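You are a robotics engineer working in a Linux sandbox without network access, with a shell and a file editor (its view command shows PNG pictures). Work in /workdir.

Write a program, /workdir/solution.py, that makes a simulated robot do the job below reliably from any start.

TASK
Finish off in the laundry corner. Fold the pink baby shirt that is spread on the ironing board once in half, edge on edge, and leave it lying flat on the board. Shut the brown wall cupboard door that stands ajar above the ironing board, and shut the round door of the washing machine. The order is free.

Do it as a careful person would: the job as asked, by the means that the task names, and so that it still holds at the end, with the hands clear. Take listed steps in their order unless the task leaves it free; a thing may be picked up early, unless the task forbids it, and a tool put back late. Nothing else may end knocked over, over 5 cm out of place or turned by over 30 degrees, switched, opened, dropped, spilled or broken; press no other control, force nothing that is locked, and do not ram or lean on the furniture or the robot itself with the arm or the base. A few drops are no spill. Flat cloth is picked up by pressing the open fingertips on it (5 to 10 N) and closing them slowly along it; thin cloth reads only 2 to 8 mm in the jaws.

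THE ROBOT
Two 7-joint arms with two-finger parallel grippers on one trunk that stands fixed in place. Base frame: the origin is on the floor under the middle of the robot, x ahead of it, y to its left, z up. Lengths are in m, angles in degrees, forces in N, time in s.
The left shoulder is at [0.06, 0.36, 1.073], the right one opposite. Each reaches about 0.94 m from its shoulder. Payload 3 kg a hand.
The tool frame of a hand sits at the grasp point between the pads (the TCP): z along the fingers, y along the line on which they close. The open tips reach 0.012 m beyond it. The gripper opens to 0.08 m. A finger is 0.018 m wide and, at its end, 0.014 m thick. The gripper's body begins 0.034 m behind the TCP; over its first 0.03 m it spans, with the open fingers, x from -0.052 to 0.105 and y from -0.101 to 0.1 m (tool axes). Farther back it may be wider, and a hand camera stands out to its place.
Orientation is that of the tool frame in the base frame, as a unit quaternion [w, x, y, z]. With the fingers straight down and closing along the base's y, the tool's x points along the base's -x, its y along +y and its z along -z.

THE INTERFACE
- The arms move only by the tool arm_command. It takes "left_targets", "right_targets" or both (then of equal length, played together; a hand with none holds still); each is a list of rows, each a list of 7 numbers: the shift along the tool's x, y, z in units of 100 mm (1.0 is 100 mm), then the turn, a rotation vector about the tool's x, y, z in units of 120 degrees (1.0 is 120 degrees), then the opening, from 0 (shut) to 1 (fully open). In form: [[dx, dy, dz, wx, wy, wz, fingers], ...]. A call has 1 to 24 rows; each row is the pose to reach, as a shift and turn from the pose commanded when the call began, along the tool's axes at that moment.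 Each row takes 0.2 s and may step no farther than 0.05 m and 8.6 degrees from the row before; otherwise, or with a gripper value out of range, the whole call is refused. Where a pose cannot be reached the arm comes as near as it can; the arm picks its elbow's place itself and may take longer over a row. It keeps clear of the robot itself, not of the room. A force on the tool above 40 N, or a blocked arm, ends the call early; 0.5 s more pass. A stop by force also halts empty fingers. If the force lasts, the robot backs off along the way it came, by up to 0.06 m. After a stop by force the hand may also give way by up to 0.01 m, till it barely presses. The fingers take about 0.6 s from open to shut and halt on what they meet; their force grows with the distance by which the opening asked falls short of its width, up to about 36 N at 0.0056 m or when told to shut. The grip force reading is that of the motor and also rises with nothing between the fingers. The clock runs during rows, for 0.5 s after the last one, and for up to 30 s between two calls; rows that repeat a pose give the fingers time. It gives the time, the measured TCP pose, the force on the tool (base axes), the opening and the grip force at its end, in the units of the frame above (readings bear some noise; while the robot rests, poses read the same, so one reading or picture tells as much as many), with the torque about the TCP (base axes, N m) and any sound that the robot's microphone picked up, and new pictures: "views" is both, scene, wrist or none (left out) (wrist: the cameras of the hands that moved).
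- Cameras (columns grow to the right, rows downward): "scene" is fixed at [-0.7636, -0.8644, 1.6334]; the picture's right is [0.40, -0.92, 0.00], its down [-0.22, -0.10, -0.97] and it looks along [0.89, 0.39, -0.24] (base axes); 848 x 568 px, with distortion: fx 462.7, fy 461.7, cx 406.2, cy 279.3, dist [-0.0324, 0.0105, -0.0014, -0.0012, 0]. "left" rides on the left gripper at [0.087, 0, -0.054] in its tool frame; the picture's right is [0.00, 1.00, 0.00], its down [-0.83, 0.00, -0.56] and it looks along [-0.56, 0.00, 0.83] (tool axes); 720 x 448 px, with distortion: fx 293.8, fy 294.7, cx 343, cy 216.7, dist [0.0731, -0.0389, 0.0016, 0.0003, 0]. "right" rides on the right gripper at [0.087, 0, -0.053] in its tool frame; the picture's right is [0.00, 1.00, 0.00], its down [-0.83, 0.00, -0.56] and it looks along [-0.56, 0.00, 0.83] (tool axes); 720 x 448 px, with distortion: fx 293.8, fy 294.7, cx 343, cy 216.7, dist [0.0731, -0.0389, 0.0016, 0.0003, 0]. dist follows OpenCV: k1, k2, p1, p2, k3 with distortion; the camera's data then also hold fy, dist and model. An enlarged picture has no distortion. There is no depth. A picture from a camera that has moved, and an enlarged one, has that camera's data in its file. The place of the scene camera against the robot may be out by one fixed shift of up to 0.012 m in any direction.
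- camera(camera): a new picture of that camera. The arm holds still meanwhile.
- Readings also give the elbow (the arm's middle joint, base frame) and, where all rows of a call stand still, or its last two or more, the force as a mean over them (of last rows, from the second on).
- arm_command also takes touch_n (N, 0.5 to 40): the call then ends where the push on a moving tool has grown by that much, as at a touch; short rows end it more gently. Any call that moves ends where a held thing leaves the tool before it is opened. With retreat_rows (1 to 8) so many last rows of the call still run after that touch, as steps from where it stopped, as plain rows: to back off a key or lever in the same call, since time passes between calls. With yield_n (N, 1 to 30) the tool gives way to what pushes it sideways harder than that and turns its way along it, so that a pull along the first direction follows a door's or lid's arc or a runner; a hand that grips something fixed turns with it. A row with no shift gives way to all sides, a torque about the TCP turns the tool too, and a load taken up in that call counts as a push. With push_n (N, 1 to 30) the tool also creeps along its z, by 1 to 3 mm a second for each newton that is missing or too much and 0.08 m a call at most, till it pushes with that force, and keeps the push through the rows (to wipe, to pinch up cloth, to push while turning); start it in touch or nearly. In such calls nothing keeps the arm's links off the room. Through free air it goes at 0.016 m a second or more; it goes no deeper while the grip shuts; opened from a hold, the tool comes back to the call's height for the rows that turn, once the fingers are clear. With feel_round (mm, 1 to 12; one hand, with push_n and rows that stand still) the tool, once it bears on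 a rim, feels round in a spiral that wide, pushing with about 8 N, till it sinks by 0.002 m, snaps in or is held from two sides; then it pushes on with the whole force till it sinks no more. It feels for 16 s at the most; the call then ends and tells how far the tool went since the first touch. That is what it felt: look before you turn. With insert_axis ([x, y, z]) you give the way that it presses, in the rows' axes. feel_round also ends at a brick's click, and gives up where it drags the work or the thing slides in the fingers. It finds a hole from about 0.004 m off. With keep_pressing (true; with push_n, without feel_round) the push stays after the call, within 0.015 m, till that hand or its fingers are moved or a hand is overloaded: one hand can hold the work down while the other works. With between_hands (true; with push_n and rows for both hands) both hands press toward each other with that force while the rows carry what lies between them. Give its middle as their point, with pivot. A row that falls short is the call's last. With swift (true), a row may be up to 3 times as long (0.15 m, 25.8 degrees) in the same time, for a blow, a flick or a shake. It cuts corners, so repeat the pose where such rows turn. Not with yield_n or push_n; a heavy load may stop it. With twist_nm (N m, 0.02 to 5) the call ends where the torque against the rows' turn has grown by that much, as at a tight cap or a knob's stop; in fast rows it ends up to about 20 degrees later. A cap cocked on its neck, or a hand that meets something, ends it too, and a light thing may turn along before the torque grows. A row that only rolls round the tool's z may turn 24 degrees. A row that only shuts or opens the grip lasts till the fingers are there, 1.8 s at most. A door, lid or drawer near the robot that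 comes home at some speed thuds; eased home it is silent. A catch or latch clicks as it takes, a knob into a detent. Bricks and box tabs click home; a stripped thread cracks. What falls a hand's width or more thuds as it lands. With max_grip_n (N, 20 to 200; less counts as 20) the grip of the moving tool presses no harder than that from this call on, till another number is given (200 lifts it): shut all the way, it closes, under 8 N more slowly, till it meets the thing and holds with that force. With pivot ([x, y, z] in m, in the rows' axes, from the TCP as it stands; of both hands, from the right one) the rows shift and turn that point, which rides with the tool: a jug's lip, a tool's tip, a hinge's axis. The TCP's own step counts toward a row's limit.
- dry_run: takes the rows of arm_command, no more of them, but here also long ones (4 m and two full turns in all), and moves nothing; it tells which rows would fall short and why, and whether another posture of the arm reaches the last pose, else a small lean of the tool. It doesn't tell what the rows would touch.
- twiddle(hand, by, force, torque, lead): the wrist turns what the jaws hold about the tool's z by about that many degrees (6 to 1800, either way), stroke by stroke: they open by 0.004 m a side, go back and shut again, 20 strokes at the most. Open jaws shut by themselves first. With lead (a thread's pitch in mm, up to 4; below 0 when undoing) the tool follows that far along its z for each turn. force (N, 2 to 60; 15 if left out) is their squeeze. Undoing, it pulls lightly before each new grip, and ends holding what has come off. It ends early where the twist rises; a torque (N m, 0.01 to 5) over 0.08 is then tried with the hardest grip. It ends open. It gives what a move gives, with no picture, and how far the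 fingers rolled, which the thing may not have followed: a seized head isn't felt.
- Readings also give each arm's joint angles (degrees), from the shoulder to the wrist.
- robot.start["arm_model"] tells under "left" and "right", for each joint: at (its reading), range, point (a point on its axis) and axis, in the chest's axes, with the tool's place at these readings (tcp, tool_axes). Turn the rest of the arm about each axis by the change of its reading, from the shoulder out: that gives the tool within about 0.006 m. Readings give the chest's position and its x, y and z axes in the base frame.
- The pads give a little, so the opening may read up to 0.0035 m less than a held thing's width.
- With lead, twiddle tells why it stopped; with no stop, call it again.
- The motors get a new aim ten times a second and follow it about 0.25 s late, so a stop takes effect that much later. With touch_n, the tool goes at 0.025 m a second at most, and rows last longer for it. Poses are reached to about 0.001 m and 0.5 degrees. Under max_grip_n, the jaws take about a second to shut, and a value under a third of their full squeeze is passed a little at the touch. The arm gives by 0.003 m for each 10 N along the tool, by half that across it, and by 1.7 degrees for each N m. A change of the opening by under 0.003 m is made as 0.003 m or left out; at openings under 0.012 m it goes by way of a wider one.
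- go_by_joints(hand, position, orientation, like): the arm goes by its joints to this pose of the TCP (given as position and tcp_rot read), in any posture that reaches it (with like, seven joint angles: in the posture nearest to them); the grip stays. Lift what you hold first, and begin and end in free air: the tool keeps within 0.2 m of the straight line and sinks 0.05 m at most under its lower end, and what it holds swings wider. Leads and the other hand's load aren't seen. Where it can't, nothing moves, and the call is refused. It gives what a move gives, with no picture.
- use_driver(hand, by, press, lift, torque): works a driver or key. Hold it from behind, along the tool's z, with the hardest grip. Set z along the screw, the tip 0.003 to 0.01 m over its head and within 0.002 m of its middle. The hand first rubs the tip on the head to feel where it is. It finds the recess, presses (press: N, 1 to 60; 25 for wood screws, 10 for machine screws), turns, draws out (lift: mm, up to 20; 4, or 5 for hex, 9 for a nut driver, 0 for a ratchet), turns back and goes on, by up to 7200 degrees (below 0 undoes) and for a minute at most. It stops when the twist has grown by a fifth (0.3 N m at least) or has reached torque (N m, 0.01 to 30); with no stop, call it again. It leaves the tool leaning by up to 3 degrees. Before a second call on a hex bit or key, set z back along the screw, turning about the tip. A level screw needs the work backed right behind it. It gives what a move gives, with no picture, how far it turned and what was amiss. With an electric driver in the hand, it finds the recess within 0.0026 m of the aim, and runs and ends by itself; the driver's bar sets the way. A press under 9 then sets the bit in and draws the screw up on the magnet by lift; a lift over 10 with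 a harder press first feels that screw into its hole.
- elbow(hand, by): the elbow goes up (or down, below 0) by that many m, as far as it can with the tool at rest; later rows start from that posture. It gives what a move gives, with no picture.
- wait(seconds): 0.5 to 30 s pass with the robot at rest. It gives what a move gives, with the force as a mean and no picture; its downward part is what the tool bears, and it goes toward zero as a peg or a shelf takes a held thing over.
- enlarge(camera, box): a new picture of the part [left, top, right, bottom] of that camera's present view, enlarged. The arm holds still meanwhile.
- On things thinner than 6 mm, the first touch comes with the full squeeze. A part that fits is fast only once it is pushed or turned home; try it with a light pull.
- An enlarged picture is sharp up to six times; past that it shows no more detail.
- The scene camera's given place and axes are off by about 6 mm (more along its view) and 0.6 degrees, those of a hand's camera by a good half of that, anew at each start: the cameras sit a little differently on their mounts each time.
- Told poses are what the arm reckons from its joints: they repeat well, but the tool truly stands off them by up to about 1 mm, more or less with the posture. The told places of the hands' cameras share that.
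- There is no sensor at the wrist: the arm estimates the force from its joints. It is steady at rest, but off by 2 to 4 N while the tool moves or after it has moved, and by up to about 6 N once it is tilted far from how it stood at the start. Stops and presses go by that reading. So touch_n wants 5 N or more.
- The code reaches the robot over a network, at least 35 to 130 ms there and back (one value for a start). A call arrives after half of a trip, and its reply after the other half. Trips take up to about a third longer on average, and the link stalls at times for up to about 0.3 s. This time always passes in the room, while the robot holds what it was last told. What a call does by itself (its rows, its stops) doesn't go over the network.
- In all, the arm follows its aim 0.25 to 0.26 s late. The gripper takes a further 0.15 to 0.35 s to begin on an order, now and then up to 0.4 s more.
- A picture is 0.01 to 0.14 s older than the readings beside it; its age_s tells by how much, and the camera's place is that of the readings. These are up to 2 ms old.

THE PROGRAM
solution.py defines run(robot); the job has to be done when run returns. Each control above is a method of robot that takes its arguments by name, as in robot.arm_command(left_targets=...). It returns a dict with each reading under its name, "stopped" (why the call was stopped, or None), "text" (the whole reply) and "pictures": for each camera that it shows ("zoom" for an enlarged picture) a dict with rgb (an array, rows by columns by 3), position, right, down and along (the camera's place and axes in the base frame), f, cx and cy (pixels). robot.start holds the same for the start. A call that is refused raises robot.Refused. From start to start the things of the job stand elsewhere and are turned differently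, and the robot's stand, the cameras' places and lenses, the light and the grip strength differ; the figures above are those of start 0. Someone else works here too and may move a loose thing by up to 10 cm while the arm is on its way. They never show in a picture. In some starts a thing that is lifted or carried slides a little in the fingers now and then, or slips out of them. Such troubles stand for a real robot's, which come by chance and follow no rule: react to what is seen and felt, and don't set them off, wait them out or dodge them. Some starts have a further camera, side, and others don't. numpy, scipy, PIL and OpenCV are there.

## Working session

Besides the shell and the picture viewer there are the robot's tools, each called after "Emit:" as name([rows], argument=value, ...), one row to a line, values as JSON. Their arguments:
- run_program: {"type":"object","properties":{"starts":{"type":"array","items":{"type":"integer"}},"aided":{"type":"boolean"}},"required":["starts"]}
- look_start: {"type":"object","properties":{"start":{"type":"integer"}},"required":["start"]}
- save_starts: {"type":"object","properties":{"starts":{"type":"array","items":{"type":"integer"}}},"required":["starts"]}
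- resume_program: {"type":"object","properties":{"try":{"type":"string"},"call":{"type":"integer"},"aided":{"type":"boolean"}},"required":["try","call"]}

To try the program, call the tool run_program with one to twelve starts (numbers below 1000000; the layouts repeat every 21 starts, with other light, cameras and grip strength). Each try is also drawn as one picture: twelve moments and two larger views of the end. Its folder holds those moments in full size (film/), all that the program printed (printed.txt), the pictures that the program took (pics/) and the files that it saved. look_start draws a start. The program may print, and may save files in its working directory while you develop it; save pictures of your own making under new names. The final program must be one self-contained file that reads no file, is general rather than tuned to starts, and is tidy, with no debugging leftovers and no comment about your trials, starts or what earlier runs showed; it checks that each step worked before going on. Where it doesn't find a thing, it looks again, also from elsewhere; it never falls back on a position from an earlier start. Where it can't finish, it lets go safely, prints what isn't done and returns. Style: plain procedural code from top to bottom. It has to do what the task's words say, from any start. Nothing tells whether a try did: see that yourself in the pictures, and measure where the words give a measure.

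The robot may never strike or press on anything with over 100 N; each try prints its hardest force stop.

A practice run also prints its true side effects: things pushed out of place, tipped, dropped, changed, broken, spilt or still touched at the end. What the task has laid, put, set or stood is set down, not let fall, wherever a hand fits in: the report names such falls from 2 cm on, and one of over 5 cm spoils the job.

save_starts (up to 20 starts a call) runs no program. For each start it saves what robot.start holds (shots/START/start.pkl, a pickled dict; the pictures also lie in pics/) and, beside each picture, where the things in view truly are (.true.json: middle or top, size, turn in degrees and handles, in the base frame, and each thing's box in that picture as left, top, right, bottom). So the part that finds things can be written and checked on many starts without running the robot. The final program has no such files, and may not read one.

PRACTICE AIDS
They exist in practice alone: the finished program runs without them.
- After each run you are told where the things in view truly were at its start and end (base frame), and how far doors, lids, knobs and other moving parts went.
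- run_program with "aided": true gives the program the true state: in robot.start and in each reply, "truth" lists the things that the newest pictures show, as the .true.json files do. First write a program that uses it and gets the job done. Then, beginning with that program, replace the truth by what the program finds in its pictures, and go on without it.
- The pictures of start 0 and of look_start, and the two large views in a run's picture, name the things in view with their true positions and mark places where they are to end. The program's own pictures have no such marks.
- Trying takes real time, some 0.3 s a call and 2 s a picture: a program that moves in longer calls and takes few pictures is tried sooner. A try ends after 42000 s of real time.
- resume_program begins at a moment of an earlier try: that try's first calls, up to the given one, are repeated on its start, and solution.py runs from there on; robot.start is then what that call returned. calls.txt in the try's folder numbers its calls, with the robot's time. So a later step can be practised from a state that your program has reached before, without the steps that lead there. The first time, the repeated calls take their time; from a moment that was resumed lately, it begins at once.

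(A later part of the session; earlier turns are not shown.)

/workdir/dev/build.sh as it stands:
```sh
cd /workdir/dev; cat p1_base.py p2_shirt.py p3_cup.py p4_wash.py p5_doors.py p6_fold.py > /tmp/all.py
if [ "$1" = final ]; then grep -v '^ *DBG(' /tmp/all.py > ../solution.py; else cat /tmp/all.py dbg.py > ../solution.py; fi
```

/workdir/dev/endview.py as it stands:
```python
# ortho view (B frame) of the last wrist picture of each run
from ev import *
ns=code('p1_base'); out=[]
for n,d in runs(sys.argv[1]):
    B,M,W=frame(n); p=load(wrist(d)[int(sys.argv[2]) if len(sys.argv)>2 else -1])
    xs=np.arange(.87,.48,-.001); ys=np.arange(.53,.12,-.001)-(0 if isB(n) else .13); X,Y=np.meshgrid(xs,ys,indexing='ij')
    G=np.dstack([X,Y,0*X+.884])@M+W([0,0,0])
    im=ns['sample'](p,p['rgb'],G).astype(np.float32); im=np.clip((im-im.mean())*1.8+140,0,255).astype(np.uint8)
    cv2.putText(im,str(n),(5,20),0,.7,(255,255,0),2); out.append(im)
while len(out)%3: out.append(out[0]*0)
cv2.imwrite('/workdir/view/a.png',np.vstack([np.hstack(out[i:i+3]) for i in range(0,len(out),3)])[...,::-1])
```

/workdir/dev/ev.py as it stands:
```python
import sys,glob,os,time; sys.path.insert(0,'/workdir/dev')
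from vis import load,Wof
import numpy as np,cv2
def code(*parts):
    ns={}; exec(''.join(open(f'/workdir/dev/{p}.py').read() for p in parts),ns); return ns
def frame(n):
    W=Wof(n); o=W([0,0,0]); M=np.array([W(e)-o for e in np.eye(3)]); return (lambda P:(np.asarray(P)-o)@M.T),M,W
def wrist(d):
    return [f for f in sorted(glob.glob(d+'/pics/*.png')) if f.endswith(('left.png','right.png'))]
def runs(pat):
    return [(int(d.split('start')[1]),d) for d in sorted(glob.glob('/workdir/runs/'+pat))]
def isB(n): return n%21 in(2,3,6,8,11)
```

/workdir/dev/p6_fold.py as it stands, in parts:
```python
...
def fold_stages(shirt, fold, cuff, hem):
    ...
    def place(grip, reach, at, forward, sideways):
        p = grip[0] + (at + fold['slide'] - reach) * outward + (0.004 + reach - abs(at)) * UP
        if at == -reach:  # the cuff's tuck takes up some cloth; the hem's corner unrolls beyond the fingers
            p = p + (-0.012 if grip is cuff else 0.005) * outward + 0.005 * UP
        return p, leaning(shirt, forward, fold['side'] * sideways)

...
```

Emit:
run_program(starts=[201,196,189,193,213,216], aided=true)

```text
start 201: the program ran to its end; ended at 215 s after 88 calls; force stops 1, the hardest at 40 N; side effects: none; picture: runs/027_start201/film.png
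truly, at the start (base frame, m): mending cupboard left door middle [0.397, -0.411, 1.774], turned to 25.0 degrees (shut 0.0, open 100.0); washing machine door middle [0.745, 0.337, 0.442], turned to 30.0 degrees (shut 0.0, open 130.0); pink baby shirt middle [0.418, -0.56, 0.88], its own corners [[0.389, -0.347, 0.882], [0.205, -0.53, 0.881], [0.26, -0.801, 0.882], [0.66, -0.402, 0.882]], 100% lying open; ironing board top top [0.362, -0.599, 0.879], turned -135.0 degrees; yellow clothes peg middle [0.556, -0.514, 1.525], turned -134.0 degrees; yellow clothes peg middle [0.572, -0.5, 1.525], turned -137.0 degrees; blue clothes peg middle [0.591, -0.485, 1.525], turned -133.0 degrees; blue clothes peg middle [0.604, -0.464, 1.525], turned -137.0 degrees; red clothes peg middle [0.624, -0.451, 1.525], turned -132.0 degrees; red clothes peg middle [0.641, -0.431, 1.525], turned -135.0 degrees
truly, at the end (base frame, m): mending cupboard left door middle [0.446, -0.48, 1.774], turned to 0.0 degrees (shut 0.0, open 100.0); washing machine door middle [0.811, 0.232, 0.442], turned to 0.0 degrees (shut 0.0, open 130.0); pink baby shirt middle [0.435, -0.537, 0.882], its own corners [[0.3, -0.43, 0.889], [0.3, -0.428, 0.88], [0.352, -0.701, 0.883], [0.349, -0.702, 0.892]], 55% lying open; ironing board top top [0.362, -0.599, 0.879], turned -135.0 degrees; washing machine program dial middle [0.811, 0.243, 0.776], turned to 0.0 degrees (shut 0.0, open 315.0)
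truly, parts that move: mending cupboard left door turns from 0 (shut) to 100 (open) degrees: 25 at the start, 0 to 25 on the way, 0 at the end; washing machine door turns from 0 (shut) to 130 (open) degrees: 30 at the start, -0 to 30 on the way, 0 at the end; washing machine program dial turns from 0 (shut) to 315 (open) degrees: 0 at the start, 0 to 0 on the way, 0 at the end; mending cupboard right door turns from 0 (shut) to 100 (open) degrees: 0 at the start, 0 to 0 on the way, 0 at the end; washing machine power button slides from 0 (shut) to 2 (open) mm: -0 at the start, -0 to -0 on the way, -0 at the end; washing machine drum turns from 0 (shut) to 120 (open) degrees: 0 at the start, 0 to 0 on the way, 0 at the end; washing machine soap drawer slides from 0 (shut) to 200 (open) mm: 0 at the start, 0 to 0 on the way, 0 at the end

start 196: the program ran to its end; ended at 187 s after 79 calls; force stops 0; side effects: none; picture: runs/027_start196/film.png
truly, at the start (base frame, m): mending cupboard left door middle [0.397, -0.411, 1.774], turned to 25.0 degrees (shut 0.0, open 100.0); washing machine door middle [0.745, 0.337, 0.442], turned to 30.0 degrees (shut 0.0, open 130.0); pink baby shirt middle [0.418, -0.56, 0.88], its own corners [[0.389, -0.347, 0.882], [0.205, -0.53, 0.881], [0.26, -0.801, 0.882], [0.66, -0.402, 0.882]], 100% lying open; ironing board top top [0.362, -0.599, 0.879], turned -135.0 degrees; green clothes peg middle [0.522, -0.55, 1.525], turned -134.0 degrees; yellow clothes peg middle [0.556, -0.514, 1.525], turned -134.0 degrees; green clothes peg middle [0.54, -0.534, 1.525], turned -139.0 degrees; yellow clothes peg middle [0.572, -0.5, 1.525], turned -137.0 degrees; blue clothes peg middle [0.591, -0.485, 1.525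], turned -133.0 degrees; blue clothes peg middle [0.604, -0.464, 1.525], turned -137.0 degrees; red clothes peg middle [0.624, -0.451, 1.525], turned -132.0 degrees; tape roll middle [0.415, -0.654, 1.527], turned -132.0 degrees; red clothes peg middle [0.641, -0.431, 1.525], turned -135.0 degrees; green clothes peg middle [0.586, -0.586, 1.525], turned -133.0 degrees; green clothes peg middle [0.569, -0.603, 1.525], turned -135.0 degrees; yellow clothes peg middle [0.609, -0.567, 1.525], turned -131.0 degrees
truly, at the end (base frame, m): mending cupboard left door middle [0.446, -0.48, 1.774], turned to 0.0 degrees (shut 0.0, open 100.0); washing machine door middle [0.811, 0.232, 0.442], turned to 0.0 degrees (shut 0.0, open 130.0); pink baby shirt middle [0.437, -0.534, 0.882], its own corners [[0.304, -0.43, 0.89], [0.298, -0.428, 0.88], [0.35, -0.702, 0.882], [0.356, -0.698, 0.888]], 54% lying open; ironing board top top [0.362, -0.599, 0.879], turned -135.0 degrees; washing machine program dial middle [0.811, 0.243, 0.776], turned to 0.0 degrees (shut 0.0, open 315.0)
truly, parts that move: mending cupboard left door turns from 0 (shut) to 100 (open) degrees: 25 at the start, 0 to 25 on the way, 0 at the end; washing machine door turns from 0 (shut) to 130 (open) degrees: 30 at the start, 0 to 30 on the way, 0 at the end; washing machine program dial turns from 0 (shut) to 315 (open) degrees: 0 at the start, 0 to 0 on the way, 0 at the end; washing machine power button slides from 0 (shut) to 2 (open) mm: -0 at the start, -0 to -0 on the way, -0 at the end; washing machine drum turns from 0 (shut) to 120 (open) degrees: 0 at the start, 0 to 0 on the way, 0 at the end; washing machine soap drawer slides from 0 (shut) to 200 (open) mm: 0 at the start, 0 to 0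 on the way, 0 at the end

start 189: the program ran to its end; ended at 189 s after 79 calls; force stops 0; side effects: none; picture: runs/027_start189/film.png
truly, at the start (base frame, m): mending cupboard left door middle [0.397, -0.411, 1.774], turned to 25.0 degrees (shut 0.0, open 100.0); washing machine door middle [0.745, 0.337, 0.442], turned to 30.0 degrees (shut 0.0, open 130.0); pink baby shirt middle [0.418, -0.56, 0.88], its own corners [[0.389, -0.347, 0.882], [0.205, -0.53, 0.881], [0.26, -0.801, 0.882], [0.66, -0.402, 0.882]], 100% lying open; ironing board top top [0.362, -0.599, 0.879], turned -135.0 degrees; green clothes peg middle [0.522, -0.55, 1.525], turned -134.0 degrees; yellow clothes peg middle [0.556, -0.514, 1.525], turned -134.0 degrees; green clothes peg middle [0.54, -0.534, 1.525], turned -139.0 degrees; yellow clothes peg middle [0.572, -0.5, 1.525], turned -137.0 degrees; blue clothes peg middle [0.591, -0.485, 1.525], turned -133.0 degrees; blue clothes peg middle [0.604, -0.464, 1.525], turned -137.0 degrees; red clothes peg middle [0.624, -0.451, 1.525], turned -132.0 degrees; tape roll middle [0.415, -0.654, 1.527], turned -132.0 degrees; red clothes peg middle [0.641, -0.431, 1.525], turned -135.0 degrees; green clothes peg middle [0.586, -0.586, 1.525], turned -133.0 degrees; green clothes peg middle [0.569, -0.603, 1.525], turned -135.0 degrees; yellow clothes peg middle [0.609, -0.567, 1.525], turned -131.0 degrees
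truly, at the end (base frame, m): mending cupboard left door middle [0.446, -0.48, 1.774], turned to 0.0 degrees (shut 0.0, open 100.0); washing machine door middle [0.811, 0.232, 0.442], turned to 0.0 degrees (shut 0.0, open 130.0); pink baby shirt middle [0.432, -0.537, 0.882], its own corners [[0.292, -0.44, 0.886], [0.3, -0.422, 0.88], [0.348, -0.697, 0.881], [0.348, -0.711, 0.885]], 58% lying open; ironing board top top [0.362, -0.599, 0.879], turned -135.0 degrees; washing machine program dial middle [0.811, 0.243, 0.776], turned to 0.0 degrees (shut 0.0, open 315.0)
truly, parts that move: mending cupboard left door turns from 0 (shut) to 100 (open) degrees: 25 at the start, 0 to 25 on the way, 0 at the end; washing machine door turns from 0 (shut) to 130 (open) degrees: 30 at the start, -0 to 30 on the way, 0 at the end; washing machine program dial turns from 0 (shut) to 315 (open) degrees: 0 at the start, 0 to 0 on the way, 0 at the end; washing machine power button slides from 0 (shut) to 2 (open) mm: -0 at the start, -0 to -0 on the way, -0 at the end; washing machine drum turns from 0 (shut) to 120 (open) degrees: 0 at the start, 0 to 0 on the way, 0 at the end; washing machine soap drawer slides from 0 (shut) to 200 (open) mm: 0 at the start, 0 to 0 on the way, 0 at the end

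start 193: the program ran to its end; ended at 185 s after 80 calls; force stops 1, the hardest at 40 N; side effects: none; picture: runs/027_start193/film.png
truly, at the start (base frame, m): mending cupboard left door middle [0.397, -0.411, 1.774], turned to 25.0 degrees (shut 0.0, open 100.0); washing machine door middle [0.745, 0.337, 0.442], turned to 30.0 degrees (shut 0.0, open 130.0); pink baby shirt middle [0.418, -0.56, 0.88], its own corners [[0.389, -0.347, 0.882], [0.205, -0.53, 0.881], [0.26, -0.801, 0.882], [0.66, -0.402, 0.882]], 100% lying open; ironing board top top [0.362, -0.599, 0.879], turned -135.0 degrees; blue clothes peg middle [0.591, -0.485, 1.525], turned -133.0 degrees; blue clothes peg middle [0.604, -0.464, 1.525], turned -137.0 degrees; red clothes peg middle [0.641, -0.431, 1.525], turned -135.0 degrees
truly, at the end (base frame, m): mending cupboard left door middle [0.446, -0.48, 1.774], turned to 0.0 degrees (shut 0.0, open 100.0); washing machine door middle [0.811, 0.232, 0.442], turned to 0.0 degrees (shut 0.0, open 130.0); pink baby shirt middle [0.433, -0.539, 0.882], its own corners [[0.294, -0.437, 0.886], [0.299, -0.428, 0.88], [0.352, -0.701, 0.881], [0.348, -0.709, 0.888]], 56% lying open; ironing board top top [0.362, -0.599, 0.879], turned -135.0 degrees; washing machine program dial middle [0.811, 0.243, 0.776], turned to 0.0 degrees (shut 0.0, open 315.0)
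truly, parts that move: mending cupboard left door turns from 0 (shut) to 100 (open) degrees: 25 at the start, 0 to 25 on the way, 0 at the end; washing machine door turns from 0 (shut) to 130 (open) degrees: 30 at the start, -0 to 30 on the way, 0 at the end; washing machine program dial turns from 0 (shut) to 315 (open) degrees: 0 at the start, 0 to 0 on the way, 0 at the end; mending cupboard right door turns from 0 (shut) to 100 (open) degrees: 0 at the start, 0 to 0 on the way, 0 at the end; washing machine power button slides from 0 (shut) to 2 (open) mm: -0 at the start, -0 to -0 on the way, -0 at the end; washing machine drum turns from 0 (shut) to 120 (open) degrees: 0 at the start, 0 to 0 on the way, 0 at the end; washing machine soap drawer slides from 0 (shut) to 200 (open) mm: 0 at the start, 0 to 0 on the way, 0 at the end

start 213: the program ran to its end; ended at 223 s after 82 calls; force stops 0; side effects: none; picture: runs/027_start213/film.png
truly, at the start (base frame, m): mending cupboard left door middle [0.571, 0.29, 1.774], turned to 25.0 degrees (shut 0.0, open 100.0); washing machine door middle [0.289, 1.065, 0.442], turned to 30.0 degrees (shut 0.0, open 130.0); pink baby shirt middle [0.692, 0.2, 0.88], its own corners [[0.52, 0.33, 0.882], [0.52, 0.07, 0.881], [0.751, -0.083, 0.882], [0.751, 0.483, 0.882]], 100% lying open; ironing board top top [0.68, 0.132, 0.879], turned -90.0 degrees
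truly, at the end (base frame, m): mending cupboard left door middle [0.655, 0.275, 1.774], turned to 0.0 degrees (shut 0.0, open 100.0); washing machine door middle [0.409, 1.038, 0.442], turned to 0.0 degrees (shut 0.0, open 130.0); pink baby shirt middle [0.69, 0.309, 0.882], its own corners [[0.519, 0.328, 0.88], [0.517, 0.333, 0.888], [0.748, 0.491, 0.887], [0.752, 0.48, 0.881]], 55% lying open; ironing board top top [0.68, 0.132, 0.879], turned -90.0 degrees
truly, parts that move: mending cupboard left door turns from 0 (shut) to 100 (open) degrees: 25 at the start, 0 to 25 on the way, 0 at the end; washing machine door turns from 0 (shut) to 130 (open) degrees: 30 at the start, -0 to 30 on the way, 0 at the end; mending cupboard right door turns from 0 (shut) to 100 (open) degrees: 0 at the start, 0 to 0 on the way, 0 at the end; washing machine program dial turns from 0 (shut) to 315 (open) degrees: 0 at the start, 0 to 0 on the way, 0 at the end; washing machine power button slides from 0 (shut) to 2 (open) mm: -0 at the start, -0 to -0 on the way, -0 at the end; washing machine drum turns from 0 (shut) to 120 (open) degrees: 0 at the start, 0 to 0 on the way, 0 at the end; washing machine soap drawer slides from 0 (shut) to 200 (open) mm: 0 at the start, 0 to 0 on the way, 0 at the end

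start 216: the program ran to its end; ended at 225 s after 81 calls; force stops 1, the hardest at 40 N; side effects: none; picture: runs/027_start216/film.png
truly, at the start (base frame, m): mending cupboard left door middle [0.571, 0.29, 1.774], turned to 25.0 degrees (shut 0.0, open 100.0); washing machine door middle [0.289, 1.065, 0.442], turned to 30.0 degrees (shut 0.0, open 130.0); pink baby shirt middle [0.692, 0.2, 0.88], its own corners [[0.52, 0.33, 0.882], [0.52, 0.07, 0.881], [0.751, -0.083, 0.882], [0.751, 0.483, 0.882]], 100% lying open; ironing board top top [0.68, 0.132, 0.879], turned -90.0 degrees
truly, at the end (base frame, m): mending cupboard left door middle [0.655, 0.275, 1.774], turned to 0.0 degrees (shut 0.0, open 100.0); washing machine door middle [0.409, 1.038, 0.442], turned to 0.0 degrees (shut 0.0, open 130.0); pink baby shirt middle [0.689, 0.303, 0.882], its own corners [[0.519, 0.327, 0.88], [0.518, 0.319, 0.89], [0.742, 0.478, 0.889], [0.752, 0.481, 0.882]], 55% lying open; ironing board top top [0.68, 0.132, 0.879], turned -90.0 degrees
truly, parts that move: mending cupboard left door turns from 0 (shut) to 100 (open) degrees: 25 at the start, 0 to 25 on the way, 0 at the end; washing machine door turns from 0 (shut) to 130 (open) degrees: 30 at the start, -0 to 30 on the way, 0 at the end; mending cupboard right door turns from 0 (shut) to 100 (open) degrees: 0 at the start, 0 to 0 on the way, 0 at the end; washing machine power button slides from 0 (shut) to 2 (open) mm: -0 at the start, -0 to -0 on the way, -0 at the end; washing machine program dial turns from 0 (shut) to 315 (open) degrees: 0 at the start, 0 to 0 on the way, 0 at the end; washing machine drum turns from 0 (shut) to 120 (open) degrees: 0 at the start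, 0 to 0 on the way, 0 at the end; washing machine soap drawer slides from 0 (shut) to 200 (open) mm: 0 at the start, 0 to 0 on the way, 0 at the end
```

```bash
cd /workdir; for d in runs/027_*; do echo $d $(cat $d/printed.txt | head -3); grep -E 'folds|before pat|after pat|\] pat' $d/log.txt | sed -e 's/folds.*best/best/' -e 's/, \[\[.*//' | tr '\n' ' '; echo; done
```

```text
runs/027_start189
[116] best 0.14 0 0.03008 [156] pat [ 0.327 -0.426  0.899] [ 0.327 -0.426  0.943] [164] before pat [(0.895, 0.58 [170] pat [ 0.551 -0.573  0.895] [ 0.551 -0.572  0.943] [176] pat [ 0.344 -0.669  0.897] [ 0.344 -0.668  0.943] [177] after pat [(0.895, 0.58 
runs/027_start193
[118] best 0.14 0 0.03113 [154] pat [ 0.329 -0.431  0.899] [ 0.33  -0.431  0.943] [162] before pat [(0.897, 0.56 [168] pat [ 0.556 -0.575  0.895] [ 0.555 -0.575  0.943] [173] pat [ 0.349 -0.672  0.897] [ 0.349 -0.671  0.943] [174] after pat [(0.896, 0.56 
runs/027_start196
[117] best 0.14 0 0.02404 [155] pat [ 0.333 -0.413  0.899] [ 0.333 -0.413  0.943] [163] before pat [(0.896, 0.54 [169] pat [ 0.547 -0.558  0.895] [ 0.547 -0.557  0.943] [175] pat [ 0.35  -0.651  0.897] [ 0.349 -0.651  0.943] [176] after pat [(0.896, 0.54 
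runs/027_start201
[142] best 0.14 0 0.02391 [181] pat [ 0.329 -0.421  0.9  ] [ 0.328 -0.421  0.943] [189] before pat [(0.898, 0.54 [195] pat [ 0.55  -0.565  0.896] [ 0.55  -0.565  0.943] [202] pat [ 0.347 -0.656  0.897] [ 0.347 -0.657  0.943] [203] after pat [(0.897, 0.55 
runs/027_start213
[156] best 0 0 0.04312 [190] pat [0.529 0.307 0.901] [0.529 0.307 0.944] [199] before pat [(0.897, 0.55 [204] pat [0.787 0.252 0.896] [0.786 0.252 0.944] [210] pat [0.711 0.466 0.898] [0.711 0.466 0.944] [212] after pat [(0.896, 0.55 
runs/027_start216
[156] best 0 0 0.04312 [192] pat [0.54  0.3   0.899] [0.54  0.3   0.943] [201] before pat [(0.895, 0.55 [207] pat [0.798 0.245 0.894] [0.798 0.246 0.943] [213] pat [0.722 0.451 0.896] [0.721 0.45  0.943] [214] after pat [(0.894, 0.55 
```

```bash
cd /workdir; sed -i 's/(-0.012 if grip is cuff else 0.005)/(-0.012 if grip is cuff else 0.009)/' dev/p6_fold.py; sh dev/build.sh final; cp solution.py dev/solution_028.py; python3 -m py_compile solution.py; python3 -m pyflakes solution.py 2>&1 | head; grep -n -E 'DBG|truth|open\(' solution.py; awk 'length>120' solution.py; diff dev/solution_020.py solution.py; for n in 202 203 204 205 206 208 209 210 218 221 233 234; do ls -d runs/*_start$n shots/$n 2>/dev/null; done; md5sum solution.py
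```

```text
python3.13: No module named pyflakes
124c124
< def follow(hand, place, angles):
---
> def follow(hand, place, angles, rounds=4):
126c126
<     for _ in range(4):
---
>     for _ in range(rounds):
165c165
< def rehearse(plans, ignore=None):
---
> def rehearse(plans, ignore=None, rounds=4):
177c177,178
<                 angles[hand], miss = follow(hand, blend(begin[hand], end[hand], (i + 1) / count), angles[hand])
---
>                 place = blend(begin[hand], end[hand], (i + 1) / count)
>                 angles[hand], miss = follow(hand, place, angles[hand], rounds)
706a708
>     The stages named 'over' are those from which the folded cloth is patted flat.
716a719,722
>     def over(x, reach, forward, sideways):
>         spot = x, fold['side'] * (fold['slide'] - reach), TIP + 0.05
>         return shirt['origin'] + shirt['axes'] @ spot, leaning(shirt, forward, fold['side'] * sideways)
> 
721d726
<     shoulder = np.array([shirt['points'][:, 0].max() - 0.04, fold['side'] * (fold['slide'] - 0.05), TIP + 0.05])
726a732
>             'over hem': (cuff_over, over(fold['spots']['hem'][0], short, 25, -10)),
730c736,737
<             'over shoulder': ((shirt['origin'] + shirt['axes'] @ shoulder, leaning(shirt, lean)), hem_clear)}
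---
>             'over shoulder': (over(shirt['points'][:, 0].max() - 0.04, 0.05, lean, 0), hem_clear),
>             'over cuff': (over(fold['spots']['cuff'][0], long, lean, 10), hem_clear)}
748c755
<     room = rehearse(plans)
---
>     room = rehearse(plans, rounds=10)  # where an arm's shoulder joints line up, they turn far for a short step
813c820,821
<     """Presses the cloth down lightly below the pose `above`."""
---
>     """Shuts the fingers, which are clear of the cloth, and presses it down lightly below the pose `above`."""
>     command(robot, {hand: [pose(hand)]}, [0])
861a870,871
>     if held:
>         pat(robot, hem_hand, stages['over hem'][1])
866c876,877
<         pat(robot, cuff_hand, stages['over shoulder'][0])  # no hand has drawn the cloth flat beside the neck
---
>         pat(robot, cuff_hand, stages['over shoulder'][0])
>         pat(robot, cuff_hand, stages['over cuff'][0])
6baaf8534c17835d7f72cdcabbc8dfe4  solution.py
```

Emit:
run_program(starts=[202,203,204,205,206,208,209,210,218,221,233,234])

```text
start 202: the program ran to its end; ended at 191 s after 79 calls; force stops 1, the hardest at 40 N; side effects: none; picture: runs/028_start202/film.png
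truly, at the start (base frame, m): mending cupboard left door middle [0.397, -0.411, 1.774], turned to 25.0 degrees (shut 0.0, open 100.0); washing machine door middle [0.745, 0.337, 0.442], turned to 30.0 degrees (shut 0.0, open 130.0); pink baby shirt middle [0.418, -0.56, 0.88], its own corners [[0.389, -0.347, 0.882], [0.205, -0.53, 0.881], [0.26, -0.801, 0.882], [0.66, -0.402, 0.882]], 100% lying open; ironing board top top [0.362, -0.599, 0.879], turned -135.0 degrees; green clothes peg middle [0.522, -0.55, 1.525], turned -134.0 degrees; yellow clothes peg middle [0.556, -0.514, 1.525], turned -134.0 degrees; green clothes peg middle [0.54, -0.534, 1.525], turned -139.0 degrees; yellow clothes peg middle [0.572, -0.5, 1.525], turned -137.0 degrees; blue clothes peg middle [0.591, -0.485, 1.525], turned -133.0 degrees; blue clothes peg middle [0.604, -0.464, 1.525], turned -137.0 degrees; red clothes peg middle [0.624, -0.451, 1.525], turned -132.0 degrees; red clothes peg middle [0.641, -0.431, 1.525], turned -135.0 degrees
truly, at the end (base frame, m): mending cupboard left door middle [0.446, -0.48, 1.774], turned to 0.0 degrees (shut 0.0, open 100.0); washing machine door middle [0.811, 0.232, 0.442], turned to 0.0 degrees (shut 0.0, open 130.0); pink baby shirt middle [0.436, -0.54, 0.882], its own corners [[0.3, -0.432, 0.891], [0.3, -0.435, 0.88], [0.358, -0.706, 0.881], [0.35, -0.708, 0.89]], 55% lying open; ironing board top top [0.362, -0.599, 0.879], turned -135.0 degrees; washing machine program dial middle [0.811, 0.243, 0.776], turned to 0.0 degrees (shut 0.0, open 315.0)
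truly, parts that move: mending cupboard left door turns from 0 (shut) to 100 (open) degrees: 25 at the start, 0 to 25 on the way, 0 at the end; washing machine door turns from 0 (shut) to 130 (open) degrees: 30 at the start, -0 to 30 on the way, 0 at the end; washing machine program dial turns from 0 (shut) to 315 (open) degrees: 0 at the start, 0 to 0 on the way, 0 at the end; mending cupboard right door turns from 0 (shut) to 100 (open) degrees: 0 at the start, 0 to 0 on the way, 0 at the end; washing machine power button slides from 0 (shut) to 2 (open) mm: -0 at the start, -0 to -0 on the way, -0 at the end; washing machine drum turns from 0 (shut) to 120 (open) degrees: 0 at the start, 0 to 0 on the way, 0 at the end; washing machine soap drawer slides from 0 (shut) to 200 (open) mm: 0 at the start, 0 to 0 on the way, 0 at the end

start 203: the program ran to its end; ended at 187 s after 78 calls; force stops 1, the hardest at 40 N; side effects: none; picture: runs/028_start203/film.png
truly, at the start (base frame, m): mending cupboard left door middle [0.397, -0.411, 1.774], turned to 25.0 degrees (shut 0.0, open 100.0); washing machine door middle [0.745, 0.337, 0.442], turned to 30.0 degrees (shut 0.0, open 130.0); pink baby shirt middle [0.418, -0.56, 0.88], its own corners [[0.389, -0.347, 0.882], [0.205, -0.53, 0.881], [0.26, -0.801, 0.882], [0.66, -0.402, 0.882]], 100% lying open; ironing board top top [0.362, -0.599, 0.879], turned -135.0 degrees; green clothes peg middle [0.522, -0.55, 1.525], turned -134.0 degrees; yellow clothes peg middle [0.556, -0.514, 1.525], turned -134.0 degrees; green clothes peg middle [0.54, -0.534, 1.525], turned -139.0 degrees; yellow clothes peg middle [0.572, -0.5, 1.525], turned -137.0 degrees; blue clothes peg middle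 [0.591, -0.485, 1.525], turned -133.0 degrees; blue clothes peg middle [0.604, -0.464, 1.525], turned -137.0 degrees; red clothes peg middle [0.624, -0.451, 1.525], turned -132.0 degrees; green clothes peg middle [0.586, -0.586, 1.525], turned -133.0 degrees; green clothes peg middle [0.569, -0.603, 1.525], turned -135.0 degrees; yellow clothes peg middle [0.609, -0.567, 1.525], turned -131.0 degrees; yellow clothes peg middle [0.625, -0.548, 1.525], turned -133.0 degrees; blue clothes peg middle [0.64, -0.537, 1.525], turned -133.0 degrees
truly, at the end (base frame, m): mending cupboard left door middle [0.446, -0.48, 1.774], turned to 0.0 degrees (shut 0.0, open 100.0); washing machine door middle [0.811, 0.232, 0.442], turned to -0.0 degrees (shut 0.0, open 130.0); pink baby shirt middle [0.436, -0.539, 0.882], its own corners [[0.3, -0.429, 0.89], [0.302, -0.433, 0.88], [0.358, -0.705, 0.881], [0.348, -0.707, 0.889]], 55% lying open; ironing board top top [0.362, -0.599, 0.879], turned -135.0 degrees; washing machine program dial middle [0.811, 0.243, 0.776], turned to 0.0 degrees (shut 0.0, open 315.0)
truly, parts that move: mending cupboard left door turns from 0 (shut) to 100 (open) degrees: 25 at the start, 0 to 25 on the way, 0 at the end; washing machine door turns from 0 (shut) to 130 (open) degrees: 30 at the start, -0 to 30 on the way, -0 at the end; washing machine program dial turns from 0 (shut) to 315 (open) degrees: 0 at the start, 0 to 0 on the way, 0 at the end; washing machine power button slides from 0 (shut) to 2 (open) mm: -0 at the start, -0 to -0 on the way, -0 at the end; washing machine drum turns from 0 (shut) to 120 (open) degrees: 0 at the start, 0 to 0 on the way, 0 at the end; washing machine soap drawer slides from 0 (shut) to 200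 (open) mm: 0 at the start, 0 to 0 on the way, 0 at the end

start 204: the program ran to its end; ended at 194 s after 78 calls; force stops 0; side effects: none; picture: runs/028_start204/film.png
truly, at the start (base frame, m): mending cupboard left door middle [0.397, -0.411, 1.774], turned to 25.0 degrees (shut 0.0, open 100.0); washing machine door middle [0.745, 0.337, 0.442], turned to 30.0 degrees (shut 0.0, open 130.0); pink baby shirt middle [0.418, -0.56, 0.88], its own corners [[0.389, -0.347, 0.882], [0.205, -0.53, 0.881], [0.26, -0.801, 0.882], [0.66, -0.402, 0.882]], 100% lying open; ironing board top top [0.362, -0.599, 0.879], turned -135.0 degrees; green clothes peg middle [0.522, -0.55, 1.525], turned -134.0 degrees; yellow clothes peg middle [0.556, -0.514, 1.525], turned -134.0 degrees; green clothes peg middle [0.54, -0.534, 1.525], turned -139.0 degrees; yellow clothes peg middle [0.572, -0.5, 1.525], turned -137.0 degrees; blue clothes peg middle [0.591, -0.485, 1.525], turned -133.0 degrees; blue clothes peg middle [0.604, -0.464, 1.525], turned -137.0 degrees; red clothes peg middle [0.624, -0.451, 1.525], turned -132.0 degrees; red clothes peg middle [0.641, -0.431, 1.525], turned -135.0 degrees
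truly, at the end (base frame, m): mending cupboard left door middle [0.446, -0.48, 1.774], turned to 0.0 degrees (shut 0.0, open 100.0); washing machine door middle [0.811, 0.232, 0.442], turned to -0.0 degrees (shut 0.0, open 130.0); pink baby shirt middle [0.435, -0.537, 0.882], its own corners [[0.299, -0.431, 0.89], [0.3, -0.43, 0.88], [0.355, -0.702, 0.881], [0.35, -0.706, 0.89]], 55% lying open; ironing board top top [0.362, -0.599, 0.879], turned -135.0 degrees; washing machine program dial middle [0.811, 0.243, 0.776], turned to 0.0 degrees (shut 0.0, open 315.0)
truly, parts that move: mending cupboard left door turns from 0 (shut) to 100 (open) degrees: 25 at the start, 0 to 25 on the way, 0 at the end; washing machine door turns from 0 (shut) to 130 (open) degrees: 30 at the start, 0 to 30 on the way, -0 at the end; washing machine program dial turns from 0 (shut) to 315 (open) degrees: 0 at the start, 0 to 0 on the way, 0 at the end; mending cupboard right door turns from 0 (shut) to 100 (open) degrees: 0 at the start, 0 to 0 on the way, 0 at the end; washing machine power button slides from 0 (shut) to 2 (open) mm: -0 at the start, -0 to -0 on the way, -0 at the end; washing machine drum turns from 0 (shut) to 120 (open) degrees: 0 at the start, 0 to 0 on the way, 0 at the end; washing machine soap drawer slides from 0 (shut) to 200 (open) mm: 0 at the start, 0 to 0 on the way, 0 at the end

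start 205: the program ran to its end; ended at 197 s after 80 calls; force stops 1, the hardest at 40 N; side effects: none; picture: runs/028_start205/film.png
truly, at the start (base frame, m): mending cupboard left door middle [0.397, -0.411, 1.774], turned to 25.0 degrees (shut 0.0, open 100.0); washing machine door middle [0.745, 0.337, 0.442], turned to 30.0 degrees (shut 0.0, open 130.0); pink baby shirt middle [0.418, -0.56, 0.88], its own corners [[0.389, -0.347, 0.882], [0.205, -0.53, 0.881], [0.26, -0.801, 0.882], [0.66, -0.402, 0.882]], 100% lying open; ironing board top top [0.362, -0.599, 0.879], turned -135.0 degrees
truly, at the end (base frame, m): mending cupboard left door middle [0.446, -0.48, 1.774], turned to 0.0 degrees (shut 0.0, open 100.0); washing machine door middle [0.811, 0.232, 0.442], turned to 0.0 degrees (shut 0.0, open 130.0); pink baby shirt middle [0.434, -0.541, 0.882], its own corners [[0.295, -0.433, 0.889], [0.299, -0.434, 0.88], [0.357, -0.706, 0.881], [0.349, -0.712, 0.888]], 56% lying open; ironing board top top [0.362, -0.599, 0.879], turned -135.0 degrees; washing machine program dial middle [0.811, 0.243, 0.776], turned to 0.0 degrees (shut 0.0, open 315.0)
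truly, parts that move: mending cupboard left door turns from 0 (shut) to 100 (open) degrees: 25 at the start, 0 to 25 on the way, 0 at the end; washing machine door turns from 0 (shut) to 130 (open) degrees: 30 at the start, -0 to 30 on the way, 0 at the end; washing machine program dial turns from 0 (shut) to 315 (open) degrees: 0 at the start, 0 to 0 on the way, 0 at the end; mending cupboard right door turns from 0 (shut) to 100 (open) degrees: 0 at the start, 0 to 0 on the way, 0 at the end; washing machine power button slides from 0 (shut) to 2 (open) mm: -0 at the start, -0 to -0 on the way, -0 at the end; washing machine drum turns from 0 (shut) to 120 (open) degrees: 0 at the start, 0 to 0 on the way, 0 at the end; washing machine soap drawer slides from 0 (shut) to 200 (open) mm: 0 at the start, 0 to 0 on the way, 0 at the end

start 206: the program ran to its end; ended at 192 s after 78 calls; force stops 0; side effects: none; picture: runs/028_start206/film.png
truly, at the start (base frame, m): mending cupboard left door middle [0.397, -0.411, 1.774], turned to 25.0 degrees (shut 0.0, open 100.0); washing machine door middle [0.745, 0.337, 0.442], turned to 30.0 degrees (shut 0.0, open 130.0); pink baby shirt middle [0.418, -0.56, 0.88], its own corners [[0.389, -0.347, 0.882], [0.205, -0.53, 0.881], [0.26, -0.801, 0.882], [0.66, -0.402, 0.882]], 100% lying open; ironing board top top [0.362, -0.599, 0.879], turned -135.0 degrees
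truly, at the end (base frame, m): mending cupboard left door middle [0.446, -0.48, 1.774], turned to -0.0 degrees (shut 0.0, open 100.0); washing machine door middle [0.811, 0.232, 0.442], turned to 0.0 degrees (shut 0.0, open 130.0); pink baby shirt middle [0.433, -0.536, 0.883], its own corners [[0.3, -0.428, 0.892], [0.299, -0.425, 0.884], [0.347, -0.7, 0.882], [0.351, -0.703, 0.89]], 54% lying open; ironing board top top [0.362, -0.599, 0.879], turned -135.0 degrees; washing machine program dial middle [0.811, 0.243, 0.776], turned to 0.0 degrees (shut 0.0, open 315.0)
truly, parts that move: mending cupboard left door turns from 0 (shut) to 100 (open) degrees: 25 at the start, 0 to 25 on the way, -0 at the end; washing machine door turns from 0 (shut) to 130 (open) degrees: 30 at the start, 0 to 30 on the way, 0 at the end; washing machine program dial turns from 0 (shut) to 315 (open) degrees: 0 at the start, 0 to 0 on the way, 0 at the end; mending cupboard right door turns from 0 (shut) to 100 (open) degrees: 0 at the start, 0 to 0 on the way, 0 at the end; washing machine power button slides from 0 (shut) to 2 (open) mm: -0 at the start, -0 to -0 on the way, -0 at the end; washing machine drum turns from 0 (shut) to 120 (open) degrees: 0 at the start, 0 to 0 on the way, 0 at the end; washing machine soap drawer slides from 0 (shut) to 200 (open) mm: 0 at the start, 0 to 0 on the way, 0 at the end

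start 208: the program ran to its end; ended at 186 s after 77 calls; force stops 0; side effects: none; picture: runs/028_start208/film.png
truly, at the start (base frame, m): mending cupboard left door middle [0.397, -0.411, 1.774], turned to 25.0 degrees (shut 0.0, open 100.0); washing machine door middle [0.745, 0.337, 0.442], turned to 30.0 degrees (shut 0.0, open 130.0); pink baby shirt middle [0.418, -0.56, 0.88], its own corners [[0.389, -0.347, 0.882], [0.205, -0.53, 0.881], [0.26, -0.801, 0.882], [0.66, -0.402, 0.882]], 100% lying open; ironing board top top [0.362, -0.599, 0.879], turned -135.0 degrees; green clothes peg middle [0.522, -0.55, 1.525], turned -134.0 degrees; yellow clothes peg middle [0.556, -0.514, 1.525], turned -134.0 degrees; green clothes peg middle [0.54, -0.534, 1.525], turned -139.0 degrees; yellow clothes peg middle [0.572, -0.5, 1.525], turned -137.0 degrees; blue clothes peg middle [0.591, -0.485, 1.525], turned -133.0 degrees; blue clothes peg middle [0.604, -0.464, 1.525], turned -137.0 degrees; tape roll middle [0.415, -0.654, 1.527], turned -132.0 degrees; green clothes peg middle [0.586, -0.586, 1.525], turned -133.0 degrees; green clothes peg middle [0.569, -0.603, 1.525], turned -135.0 degrees; yellow clothes peg middle [0.609, -0.567, 1.525], turned -131.0 degrees; yellow clothes peg middle [0.625, -0.548, 1.525], turned -133.0 degrees; blue clothes peg middle [0.64, -0.537, 1.525], turned -133.0 degrees
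truly, at the end (base frame, m): mending cupboard left door middle [0.446, -0.48, 1.774], turned to 0.0 degrees (shut 0.0, open 100.0); washing machine door middle [0.811, 0.232, 0.442], turned to -0.0 degrees (shut 0.0, open 130.0); pink baby shirt middle [0.436, -0.538, 0.882], its own corners [[0.301, -0.427, 0.891], [0.302, -0.432, 0.88], [0.359, -0.704, 0.881], [0.349, -0.706, 0.89]], 55% lying open; ironing board top top [0.362, -0.599, 0.879], turned -135.0 degrees; washing machine program dial middle [0.811, 0.243, 0.776], turned to 0.0 degrees (shut 0.0, open 315.0)
truly, parts that move: mending cupboard left door turns from 0 (shut) to 100 (open) degrees: 25 at the start, 0 to 25 on the way, 0 at the end; washing machine door turns from 0 (shut) to 130 (open) degrees: 30 at the start, -0 to 30 on the way, -0 at the end; washing machine program dial turns from 0 (shut) to 315 (open) degrees: 0 at the start, 0 to 0 on the way, 0 at the end; washing machine power button slides from 0 (shut) to 2 (open) mm: -0 at the start, -0 to -0 on the way, -0 at the end; washing machine drum turns from 0 (shut) to 120 (open) degrees: 0 at the start, 0 to 0 on the way, 0 at the end; washing machine soap drawer slides from 0 (shut) to 200 (open) mm: 0 at the start, 0 to 0 on the way, 0 at the end

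start 209: the program ran to its end; ended at 187 s after 81 calls; force stops 0; side effects: none; picture: runs/028_start209/film.png
truly, at the start (base frame, m): mending cupboard left door middle [0.397, -0.411, 1.774], turned to 25.0 degrees (shut 0.0, open 100.0); washing machine door middle [0.745, 0.337, 0.442], turned to 30.0 degrees (shut 0.0, open 130.0); pink baby shirt middle [0.418, -0.56, 0.88], its own corners [[0.389, -0.347, 0.882], [0.205, -0.53, 0.881], [0.26, -0.801, 0.882], [0.66, -0.402, 0.882]], 100% lying open; ironing board top top [0.362, -0.599, 0.879], turned -135.0 degrees
truly, at the end (base frame, m): mending cupboard left door middle [0.446, -0.48, 1.774], turned to 0.0 degrees (shut 0.0, open 100.0); washing machine door middle [0.811, 0.232, 0.442], turned to -0.0 degrees (shut 0.0, open 130.0); pink baby shirt middle [0.437, -0.538, 0.883], its own corners [[0.31, -0.429, 0.895], [0.304, -0.431, 0.886], [0.359, -0.704, 0.881], [0.349, -0.707, 0.889]], 54% lying open; ironing board top top [0.362, -0.599, 0.879], turned -135.0 degrees; washing machine program dial middle [0.811, 0.243, 0.776], turned to 0.0 degrees (shut 0.0, open 315.0)
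truly, parts that move: mending cupboard left door turns from 0 (shut) to 100 (open) degrees: 25 at the start, 0 to 25 on the way, 0 at the end; washing machine door turns from 0 (shut) to 130 (open) degrees: 30 at the start, -0 to 30 on the way, -0 at the end; washing machine program dial turns from 0 (shut) to 315 (open) degrees: 0 at the start, 0 to 0 on the way, 0 at the end; mending cupboard right door turns from 0 (shut) to 100 (open) degrees: 0 at the start, 0 to 0 on the way, 0 at the end; washing machine power button slides from 0 (shut) to 2 (open) mm: -0 at the start, -0 to -0 on the way, -0 at the end; washing machine drum turns from 0 (shut) to 120 (open) degrees: 0 at the start, 0 to 0 on the way, 0 at the end; washing machine soap drawer slides from 0 (shut) to 200 (open) mm: 0 at the start, 0 to 0 on the way, 0 at the end

start 210: the program ran to its end; ended at 193 s after 79 calls; force stops 1, the hardest at 40 N; side effects: none; picture: runs/028_start210/film.png
truly, at the start (base frame, m): mending cupboard left door middle [0.397, -0.411, 1.774], turned to 25.0 degrees (shut 0.0, open 100.0); washing machine door middle [0.745, 0.337, 0.442], turned to 30.0 degrees (shut 0.0, open 130.0); pink baby shirt middle [0.418, -0.56, 0.88], its own corners [[0.389, -0.347, 0.882], [0.205, -0.53, 0.881], [0.26, -0.801, 0.882], [0.66, -0.402, 0.882]], 100% lying open; ironing board top top [0.362, -0.599, 0.879], turned -135.0 degrees
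truly, at the end (base frame, m): mending cupboard left door middle [0.446, -0.48, 1.774], turned to 0.0 degrees (shut 0.0, open 100.0); washing machine door middle [0.811, 0.232, 0.442], turned to 0.0 degrees (shut 0.0, open 130.0); pink baby shirt middle [0.434, -0.538, 0.883], its own corners [[0.3, -0.424, 0.891], [0.3, -0.433, 0.88], [0.356, -0.705, 0.882], [0.346, -0.705, 0.889]], 55% lying open; ironing board top top [0.362, -0.599, 0.879], turned -135.0 degrees; washing machine program dial middle [0.811, 0.243, 0.776], turned to 0.0 degrees (shut 0.0, open 315.0)
truly, parts that move: mending cupboard left door turns from 0 (shut) to 100 (open) degrees: 25 at the start, 0 to 25 on the way, 0 at the end; washing machine door turns from 0 (shut) to 130 (open) degrees: 30 at the start, -0 to 30 on the way, 0 at the end; washing machine program dial turns from 0 (shut) to 315 (open) degrees: 0 at the start, 0 to 0 on the way, 0 at the end; mending cupboard right door turns from 0 (shut) to 100 (open) degrees: 0 at the start, 0 to 0 on the way, 0 at the end; washing machine power button slides from 0 (shut) to 2 (open) mm: -0 at the start, -0 to -0 on the way, -0 at the end; washing machine drum turns from 0 (shut) to 120 (open) degrees: 0 at the start, 0 to 0 on the way, 0 at the end; washing machine soap drawer slides from 0 (shut) to 200 (open) mm: 0 at the start, 0 to 0 on the way, 0 at the end

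start 218: the program ran to its end; ended at 225 s after 80 calls; force stops 1, the hardest at 40 N; side effects: none; picture: runs/028_start218/film.png
truly, at the start (base frame, m): mending cupboard left door middle [0.571, 0.29, 1.774], turned to 25.0 degrees (shut 0.0, open 100.0); washing machine door middle [0.289, 1.065, 0.442], turned to 30.0 degrees (shut 0.0, open 130.0); pink baby shirt middle [0.692, 0.2, 0.88], its own corners [[0.52, 0.33, 0.882], [0.52, 0.07, 0.881], [0.751, -0.083, 0.882], [0.751, 0.483, 0.882]], 100% lying open; ironing board top top [0.68, 0.132, 0.879], turned -90.0 degrees; red clothes peg middle [0.758, 0.448, 1.525], turned -90.0 degrees
truly, at the end (base frame, m): mending cupboard left door middle [0.655, 0.275, 1.774], turned to 0.0 degrees (shut 0.0, open 100.0); washing machine door middle [0.409, 1.038, 0.442], turned to 0.0 degrees (shut 0.0, open 130.0); pink baby shirt middle [0.689, 0.306, 0.882], its own corners [[0.519, 0.328, 0.88], [0.516, 0.325, 0.892], [0.748, 0.485, 0.888], [0.752, 0.48, 0.881]], 56% lying open; ironing board top top [0.68, 0.132, 0.879], turned -90.0 degrees
truly, parts that move: mending cupboard left door turns from 0 (shut) to 100 (open) degrees: 25 at the start, 0 to 25 on the way, 0 at the end; washing machine door turns from 0 (shut) to 130 (open) degrees: 30 at the start, -0 to 30 on the way, 0 at the end; mending cupboard right door turns from 0 (shut) to 100 (open) degrees: 0 at the start, 0 to 0 on the way, 0 at the end; washing machine power button slides from 0 (shut) to 2 (open) mm: -0 at the start, -0 to -0 on the way, -0 at the end; washing machine program dial turns from 0 (shut) to 315 (open) degrees: 0 at the start, 0 to 0 on the way, 0 at the end; washing machine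 soap drawer slides from 0 (shut) to 200 (open) mm: 0 at the start, 0 to 0 on the way, 0 at the end; washing machine drum turns from 0 (shut) to 120 (open) degrees: 0 at the start, 0 to 0 on the way, 0 at the end

start 221: the program ran to its end; ended at 218 s after 82 calls; force stops 1, the hardest at 40 N; side effects: none; picture: runs/028_start221/film.png
truly, at the start (base frame, m): mending cupboard left door middle [0.571, 0.29, 1.774], turned to 25.0 degrees (shut 0.0, open 100.0); washing machine door middle [0.289, 1.065, 0.442], turned to 30.0 degrees (shut 0.0, open 130.0); pink baby shirt middle [0.692, 0.2, 0.88], its own corners [[0.52, 0.33, 0.882], [0.52, 0.07, 0.881], [0.751, -0.083, 0.882], [0.751, 0.483, 0.882]], 100% lying open; ironing board top top [0.68, 0.132, 0.879], turned -90.0 degrees
truly, at the end (base frame, m): mending cupboard left door middle [0.655, 0.275, 1.774], turned to 0.0 degrees (shut 0.0, open 100.0); washing machine door middle [0.409, 1.038, 0.442], turned to 0.0 degrees (shut 0.0, open 130.0); pink baby shirt middle [0.689, 0.307, 0.882], its own corners [[0.519, 0.327, 0.88], [0.514, 0.323, 0.891], [0.744, 0.487, 0.889], [0.752, 0.481, 0.881]], 55% lying open; ironing board top top [0.68, 0.132, 0.879], turned -90.0 degrees
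truly, parts that move: mending cupboard left door turns from 0 (shut) to 100 (open) degrees: 25 at the start, 0 to 25 on the way, 0 at the end; washing machine door turns from 0 (shut) to 130 (open) degrees: 30 at the start, 0 to 30 on the way, 0 at the end; mending cupboard right door turns from 0 (shut) to 100 (open) degrees: 0 at the start, 0 to 0 on the way, 0 at the end; washing machine program dial turns from 0 (shut) to 315 (open) degrees: 0 at the start, 0 to 0 on the way, 0 at the end; washing machine power button slides from 0 (shut) to 2 (open) mm: -0 at the start, -0 to -0 on the way, -0 at the end; washing machine drum turns from 0 (shut) to 120 (open) degrees: 0 at the start, 0 to 0 on the way, 0 at the end; washing machine soap drawer slides from 0 (shut) to 200 (open) mm: 0 at the start, 0 to 0 on the way, 0 at the end

start 233: the program ran to its end; ended at 221 s after 78 calls; force stops 0; side effects: none; picture: runs/028_start233/film.png
truly, at the start (base frame, m): mending cupboard left door middle [0.571, 0.29, 1.774], turned to 25.0 degrees (shut 0.0, open 100.0); washing machine door middle [0.289, 1.065, 0.442], turned to 30.0 degrees (shut 0.0, open 130.0); pink baby shirt middle [0.692, 0.2, 0.88], its own corners [[0.52, 0.33, 0.882], [0.52, 0.07, 0.881], [0.751, -0.083, 0.882], [0.751, 0.483, 0.882]], 100% lying open; ironing board top top [0.68, 0.132, 0.879], turned -90.0 degrees
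truly, at the end (base frame, m): mending cupboard left door middle [0.655, 0.275, 1.774], turned to 0.0 degrees (shut 0.0, open 100.0); washing machine door middle [0.409, 1.038, 0.442], turned to 0.0 degrees (shut 0.0, open 130.0); pink baby shirt middle [0.689, 0.305, 0.882], its own corners [[0.519, 0.326, 0.88], [0.517, 0.325, 0.891], [0.747, 0.484, 0.889], [0.752, 0.479, 0.881]], 54% lying open; ironing board top top [0.68, 0.132, 0.879], turned -90.0 degrees
truly, parts that move: mending cupboard left door turns from 0 (shut) to 100 (open) degrees: 25 at the start, 0 to 25 on the way, 0 at the end; washing machine door turns from 0 (shut) to 130 (open) degrees: 30 at the start, 0 to 30 on the way, 0 at the end; mending cupboard right door turns from 0 (shut) to 100 (open) degrees: 0 at the start, 0 to 0 on the way, 0 at the end; washing machine program dial turns from 0 (shut) to 315 (open) degrees: 0 at the start, 0 to 0 on the way, 0 at the end; washing machine power button slides from 0 (shut) to 2 (open) mm: -0 at the start, -0 to -0 on the way, -0 at the end; washing machine drum turns from 0 (shut) to 120 (open) degrees: 0 at the start, 0 to 0 on the way, 0 at the end; washing machine soap drawer slides from 0 (shut) to 200 (open) mm: 0 at the start, 0 to 0 on the way, 0 at the end

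start 234: the program ran to its end; ended at 220 s after 80 calls; force stops 1, the hardest at 40 N; side effects: none; picture: runs/028_start234/film.png
truly, at the start (base frame, m): mending cupboard left door middle [0.571, 0.29, 1.774], turned to 25.0 degrees (shut 0.0, open 100.0); washing machine door middle [0.289, 1.065, 0.442], turned to 30.0 degrees (shut 0.0, open 130.0); pink baby shirt middle [0.692, 0.2, 0.88], its own corners [[0.52, 0.33, 0.882], [0.52, 0.07, 0.881], [0.751, -0.083, 0.882], [0.751, 0.483, 0.882]], 100% lying open; ironing board top top [0.68, 0.132, 0.879], turned -90.0 degrees; yellow clothes peg middle [0.756, 0.33, 1.525], turned -89.0 degrees; blue clothes peg middle [0.756, 0.399, 1.525], turned -92.0 degrees; yellow clothes peg middle [0.758, 0.35, 1.525], turned -92.0 degrees; blue clothes peg middle [0.761, 0.375, 1.525], turned -88.0 degrees; green clothes peg middle [0.759, 0.305, 1.525], turned -94.0 degrees; red clothes peg middle [0.76, 0.422, 1.525], turned -87.0 degrees; red clothes peg middle [0.758, 0.448, 1.525], turned -90.0 degrees
truly, at the end (base frame, m): mending cupboard left door middle [0.655, 0.275, 1.774], turned to 0.0 degrees (shut 0.0, open 100.0); washing machine door middle [0.409, 1.038, 0.442], turned to 0.0 degrees (shut 0.0, open 130.0); pink baby shirt middle [0.69, 0.307, 0.882], its own corners [[0.52, 0.328, 0.88], [0.518, 0.331, 0.891], [0.75, 0.487, 0.888], [0.753, 0.48, 0.881]], 54% lying open; ironing board top top [0.68, 0.132, 0.879], turned -90.0 degrees
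truly, parts that move: mending cupboard left door turns from 0 (shut) to 100 (open) degrees: 25 at the start, 0 to 25 on the way, 0 at the end; washing machine door turns from 0 (shut) to 130 (open) degrees: 30 at the start, -0 to 30 on the way, 0 at the end; mending cupboard right door turns from 0 (shut) to 100 (open) degrees: 0 at the start, 0 to 0 on the way, 0 at the end; washing machine power button slides from 0 (shut) to 2 (open) mm: -0 at the start, -0 to -0 on the way, -0 at the end; washing machine program dial turns from 0 (shut) to 315 (open) degrees: 0 at the start, 0 to 0 on the way, 0 at the end; washing machine drum turns from 0 (shut) to 120 (open) degrees: 0 at the start, 0 to 0 on the way, 0 at the end; washing machine soap drawer slides from 0 (shut) to 200 (open) mm: 0 at the start, 0 to 0 on the way, 0 at the end
```

```bash
cd /workdir; md5sum solution.py dev/solution_028.py runs/028_start202/solution.py; wc -c runs/028_*/printed.txt | tail -1; cd dev; python3 endview.py '028_*'; cd ..; for n in 201 193 216; do grep -i -E 'stop|force|click' runs/027_start$n/log.txt | cut -c1-220 | tail -2; done
```

```text
6baaf8534c17835d7f72cdcabbc8dfe4  solution.py
6baaf8534c17835d7f72cdcabbc8dfe4  dev/solution_028.py
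6baaf8534c17835d7f72cdcabbc8dfe4  runs/028_start202/solution.py
0 total
[119] latch stop True stopped in row 1 (left hand): the force on the tool passed its limit at 40 N (the readings
[96] latch stop True stopped in row 1 (left hand): the force on the tool passed its limit at 40 N (the readings
[126] latch stop True stopped in row 1 (left hand): the force on the tool passed its limit at 40 N (the readings
```

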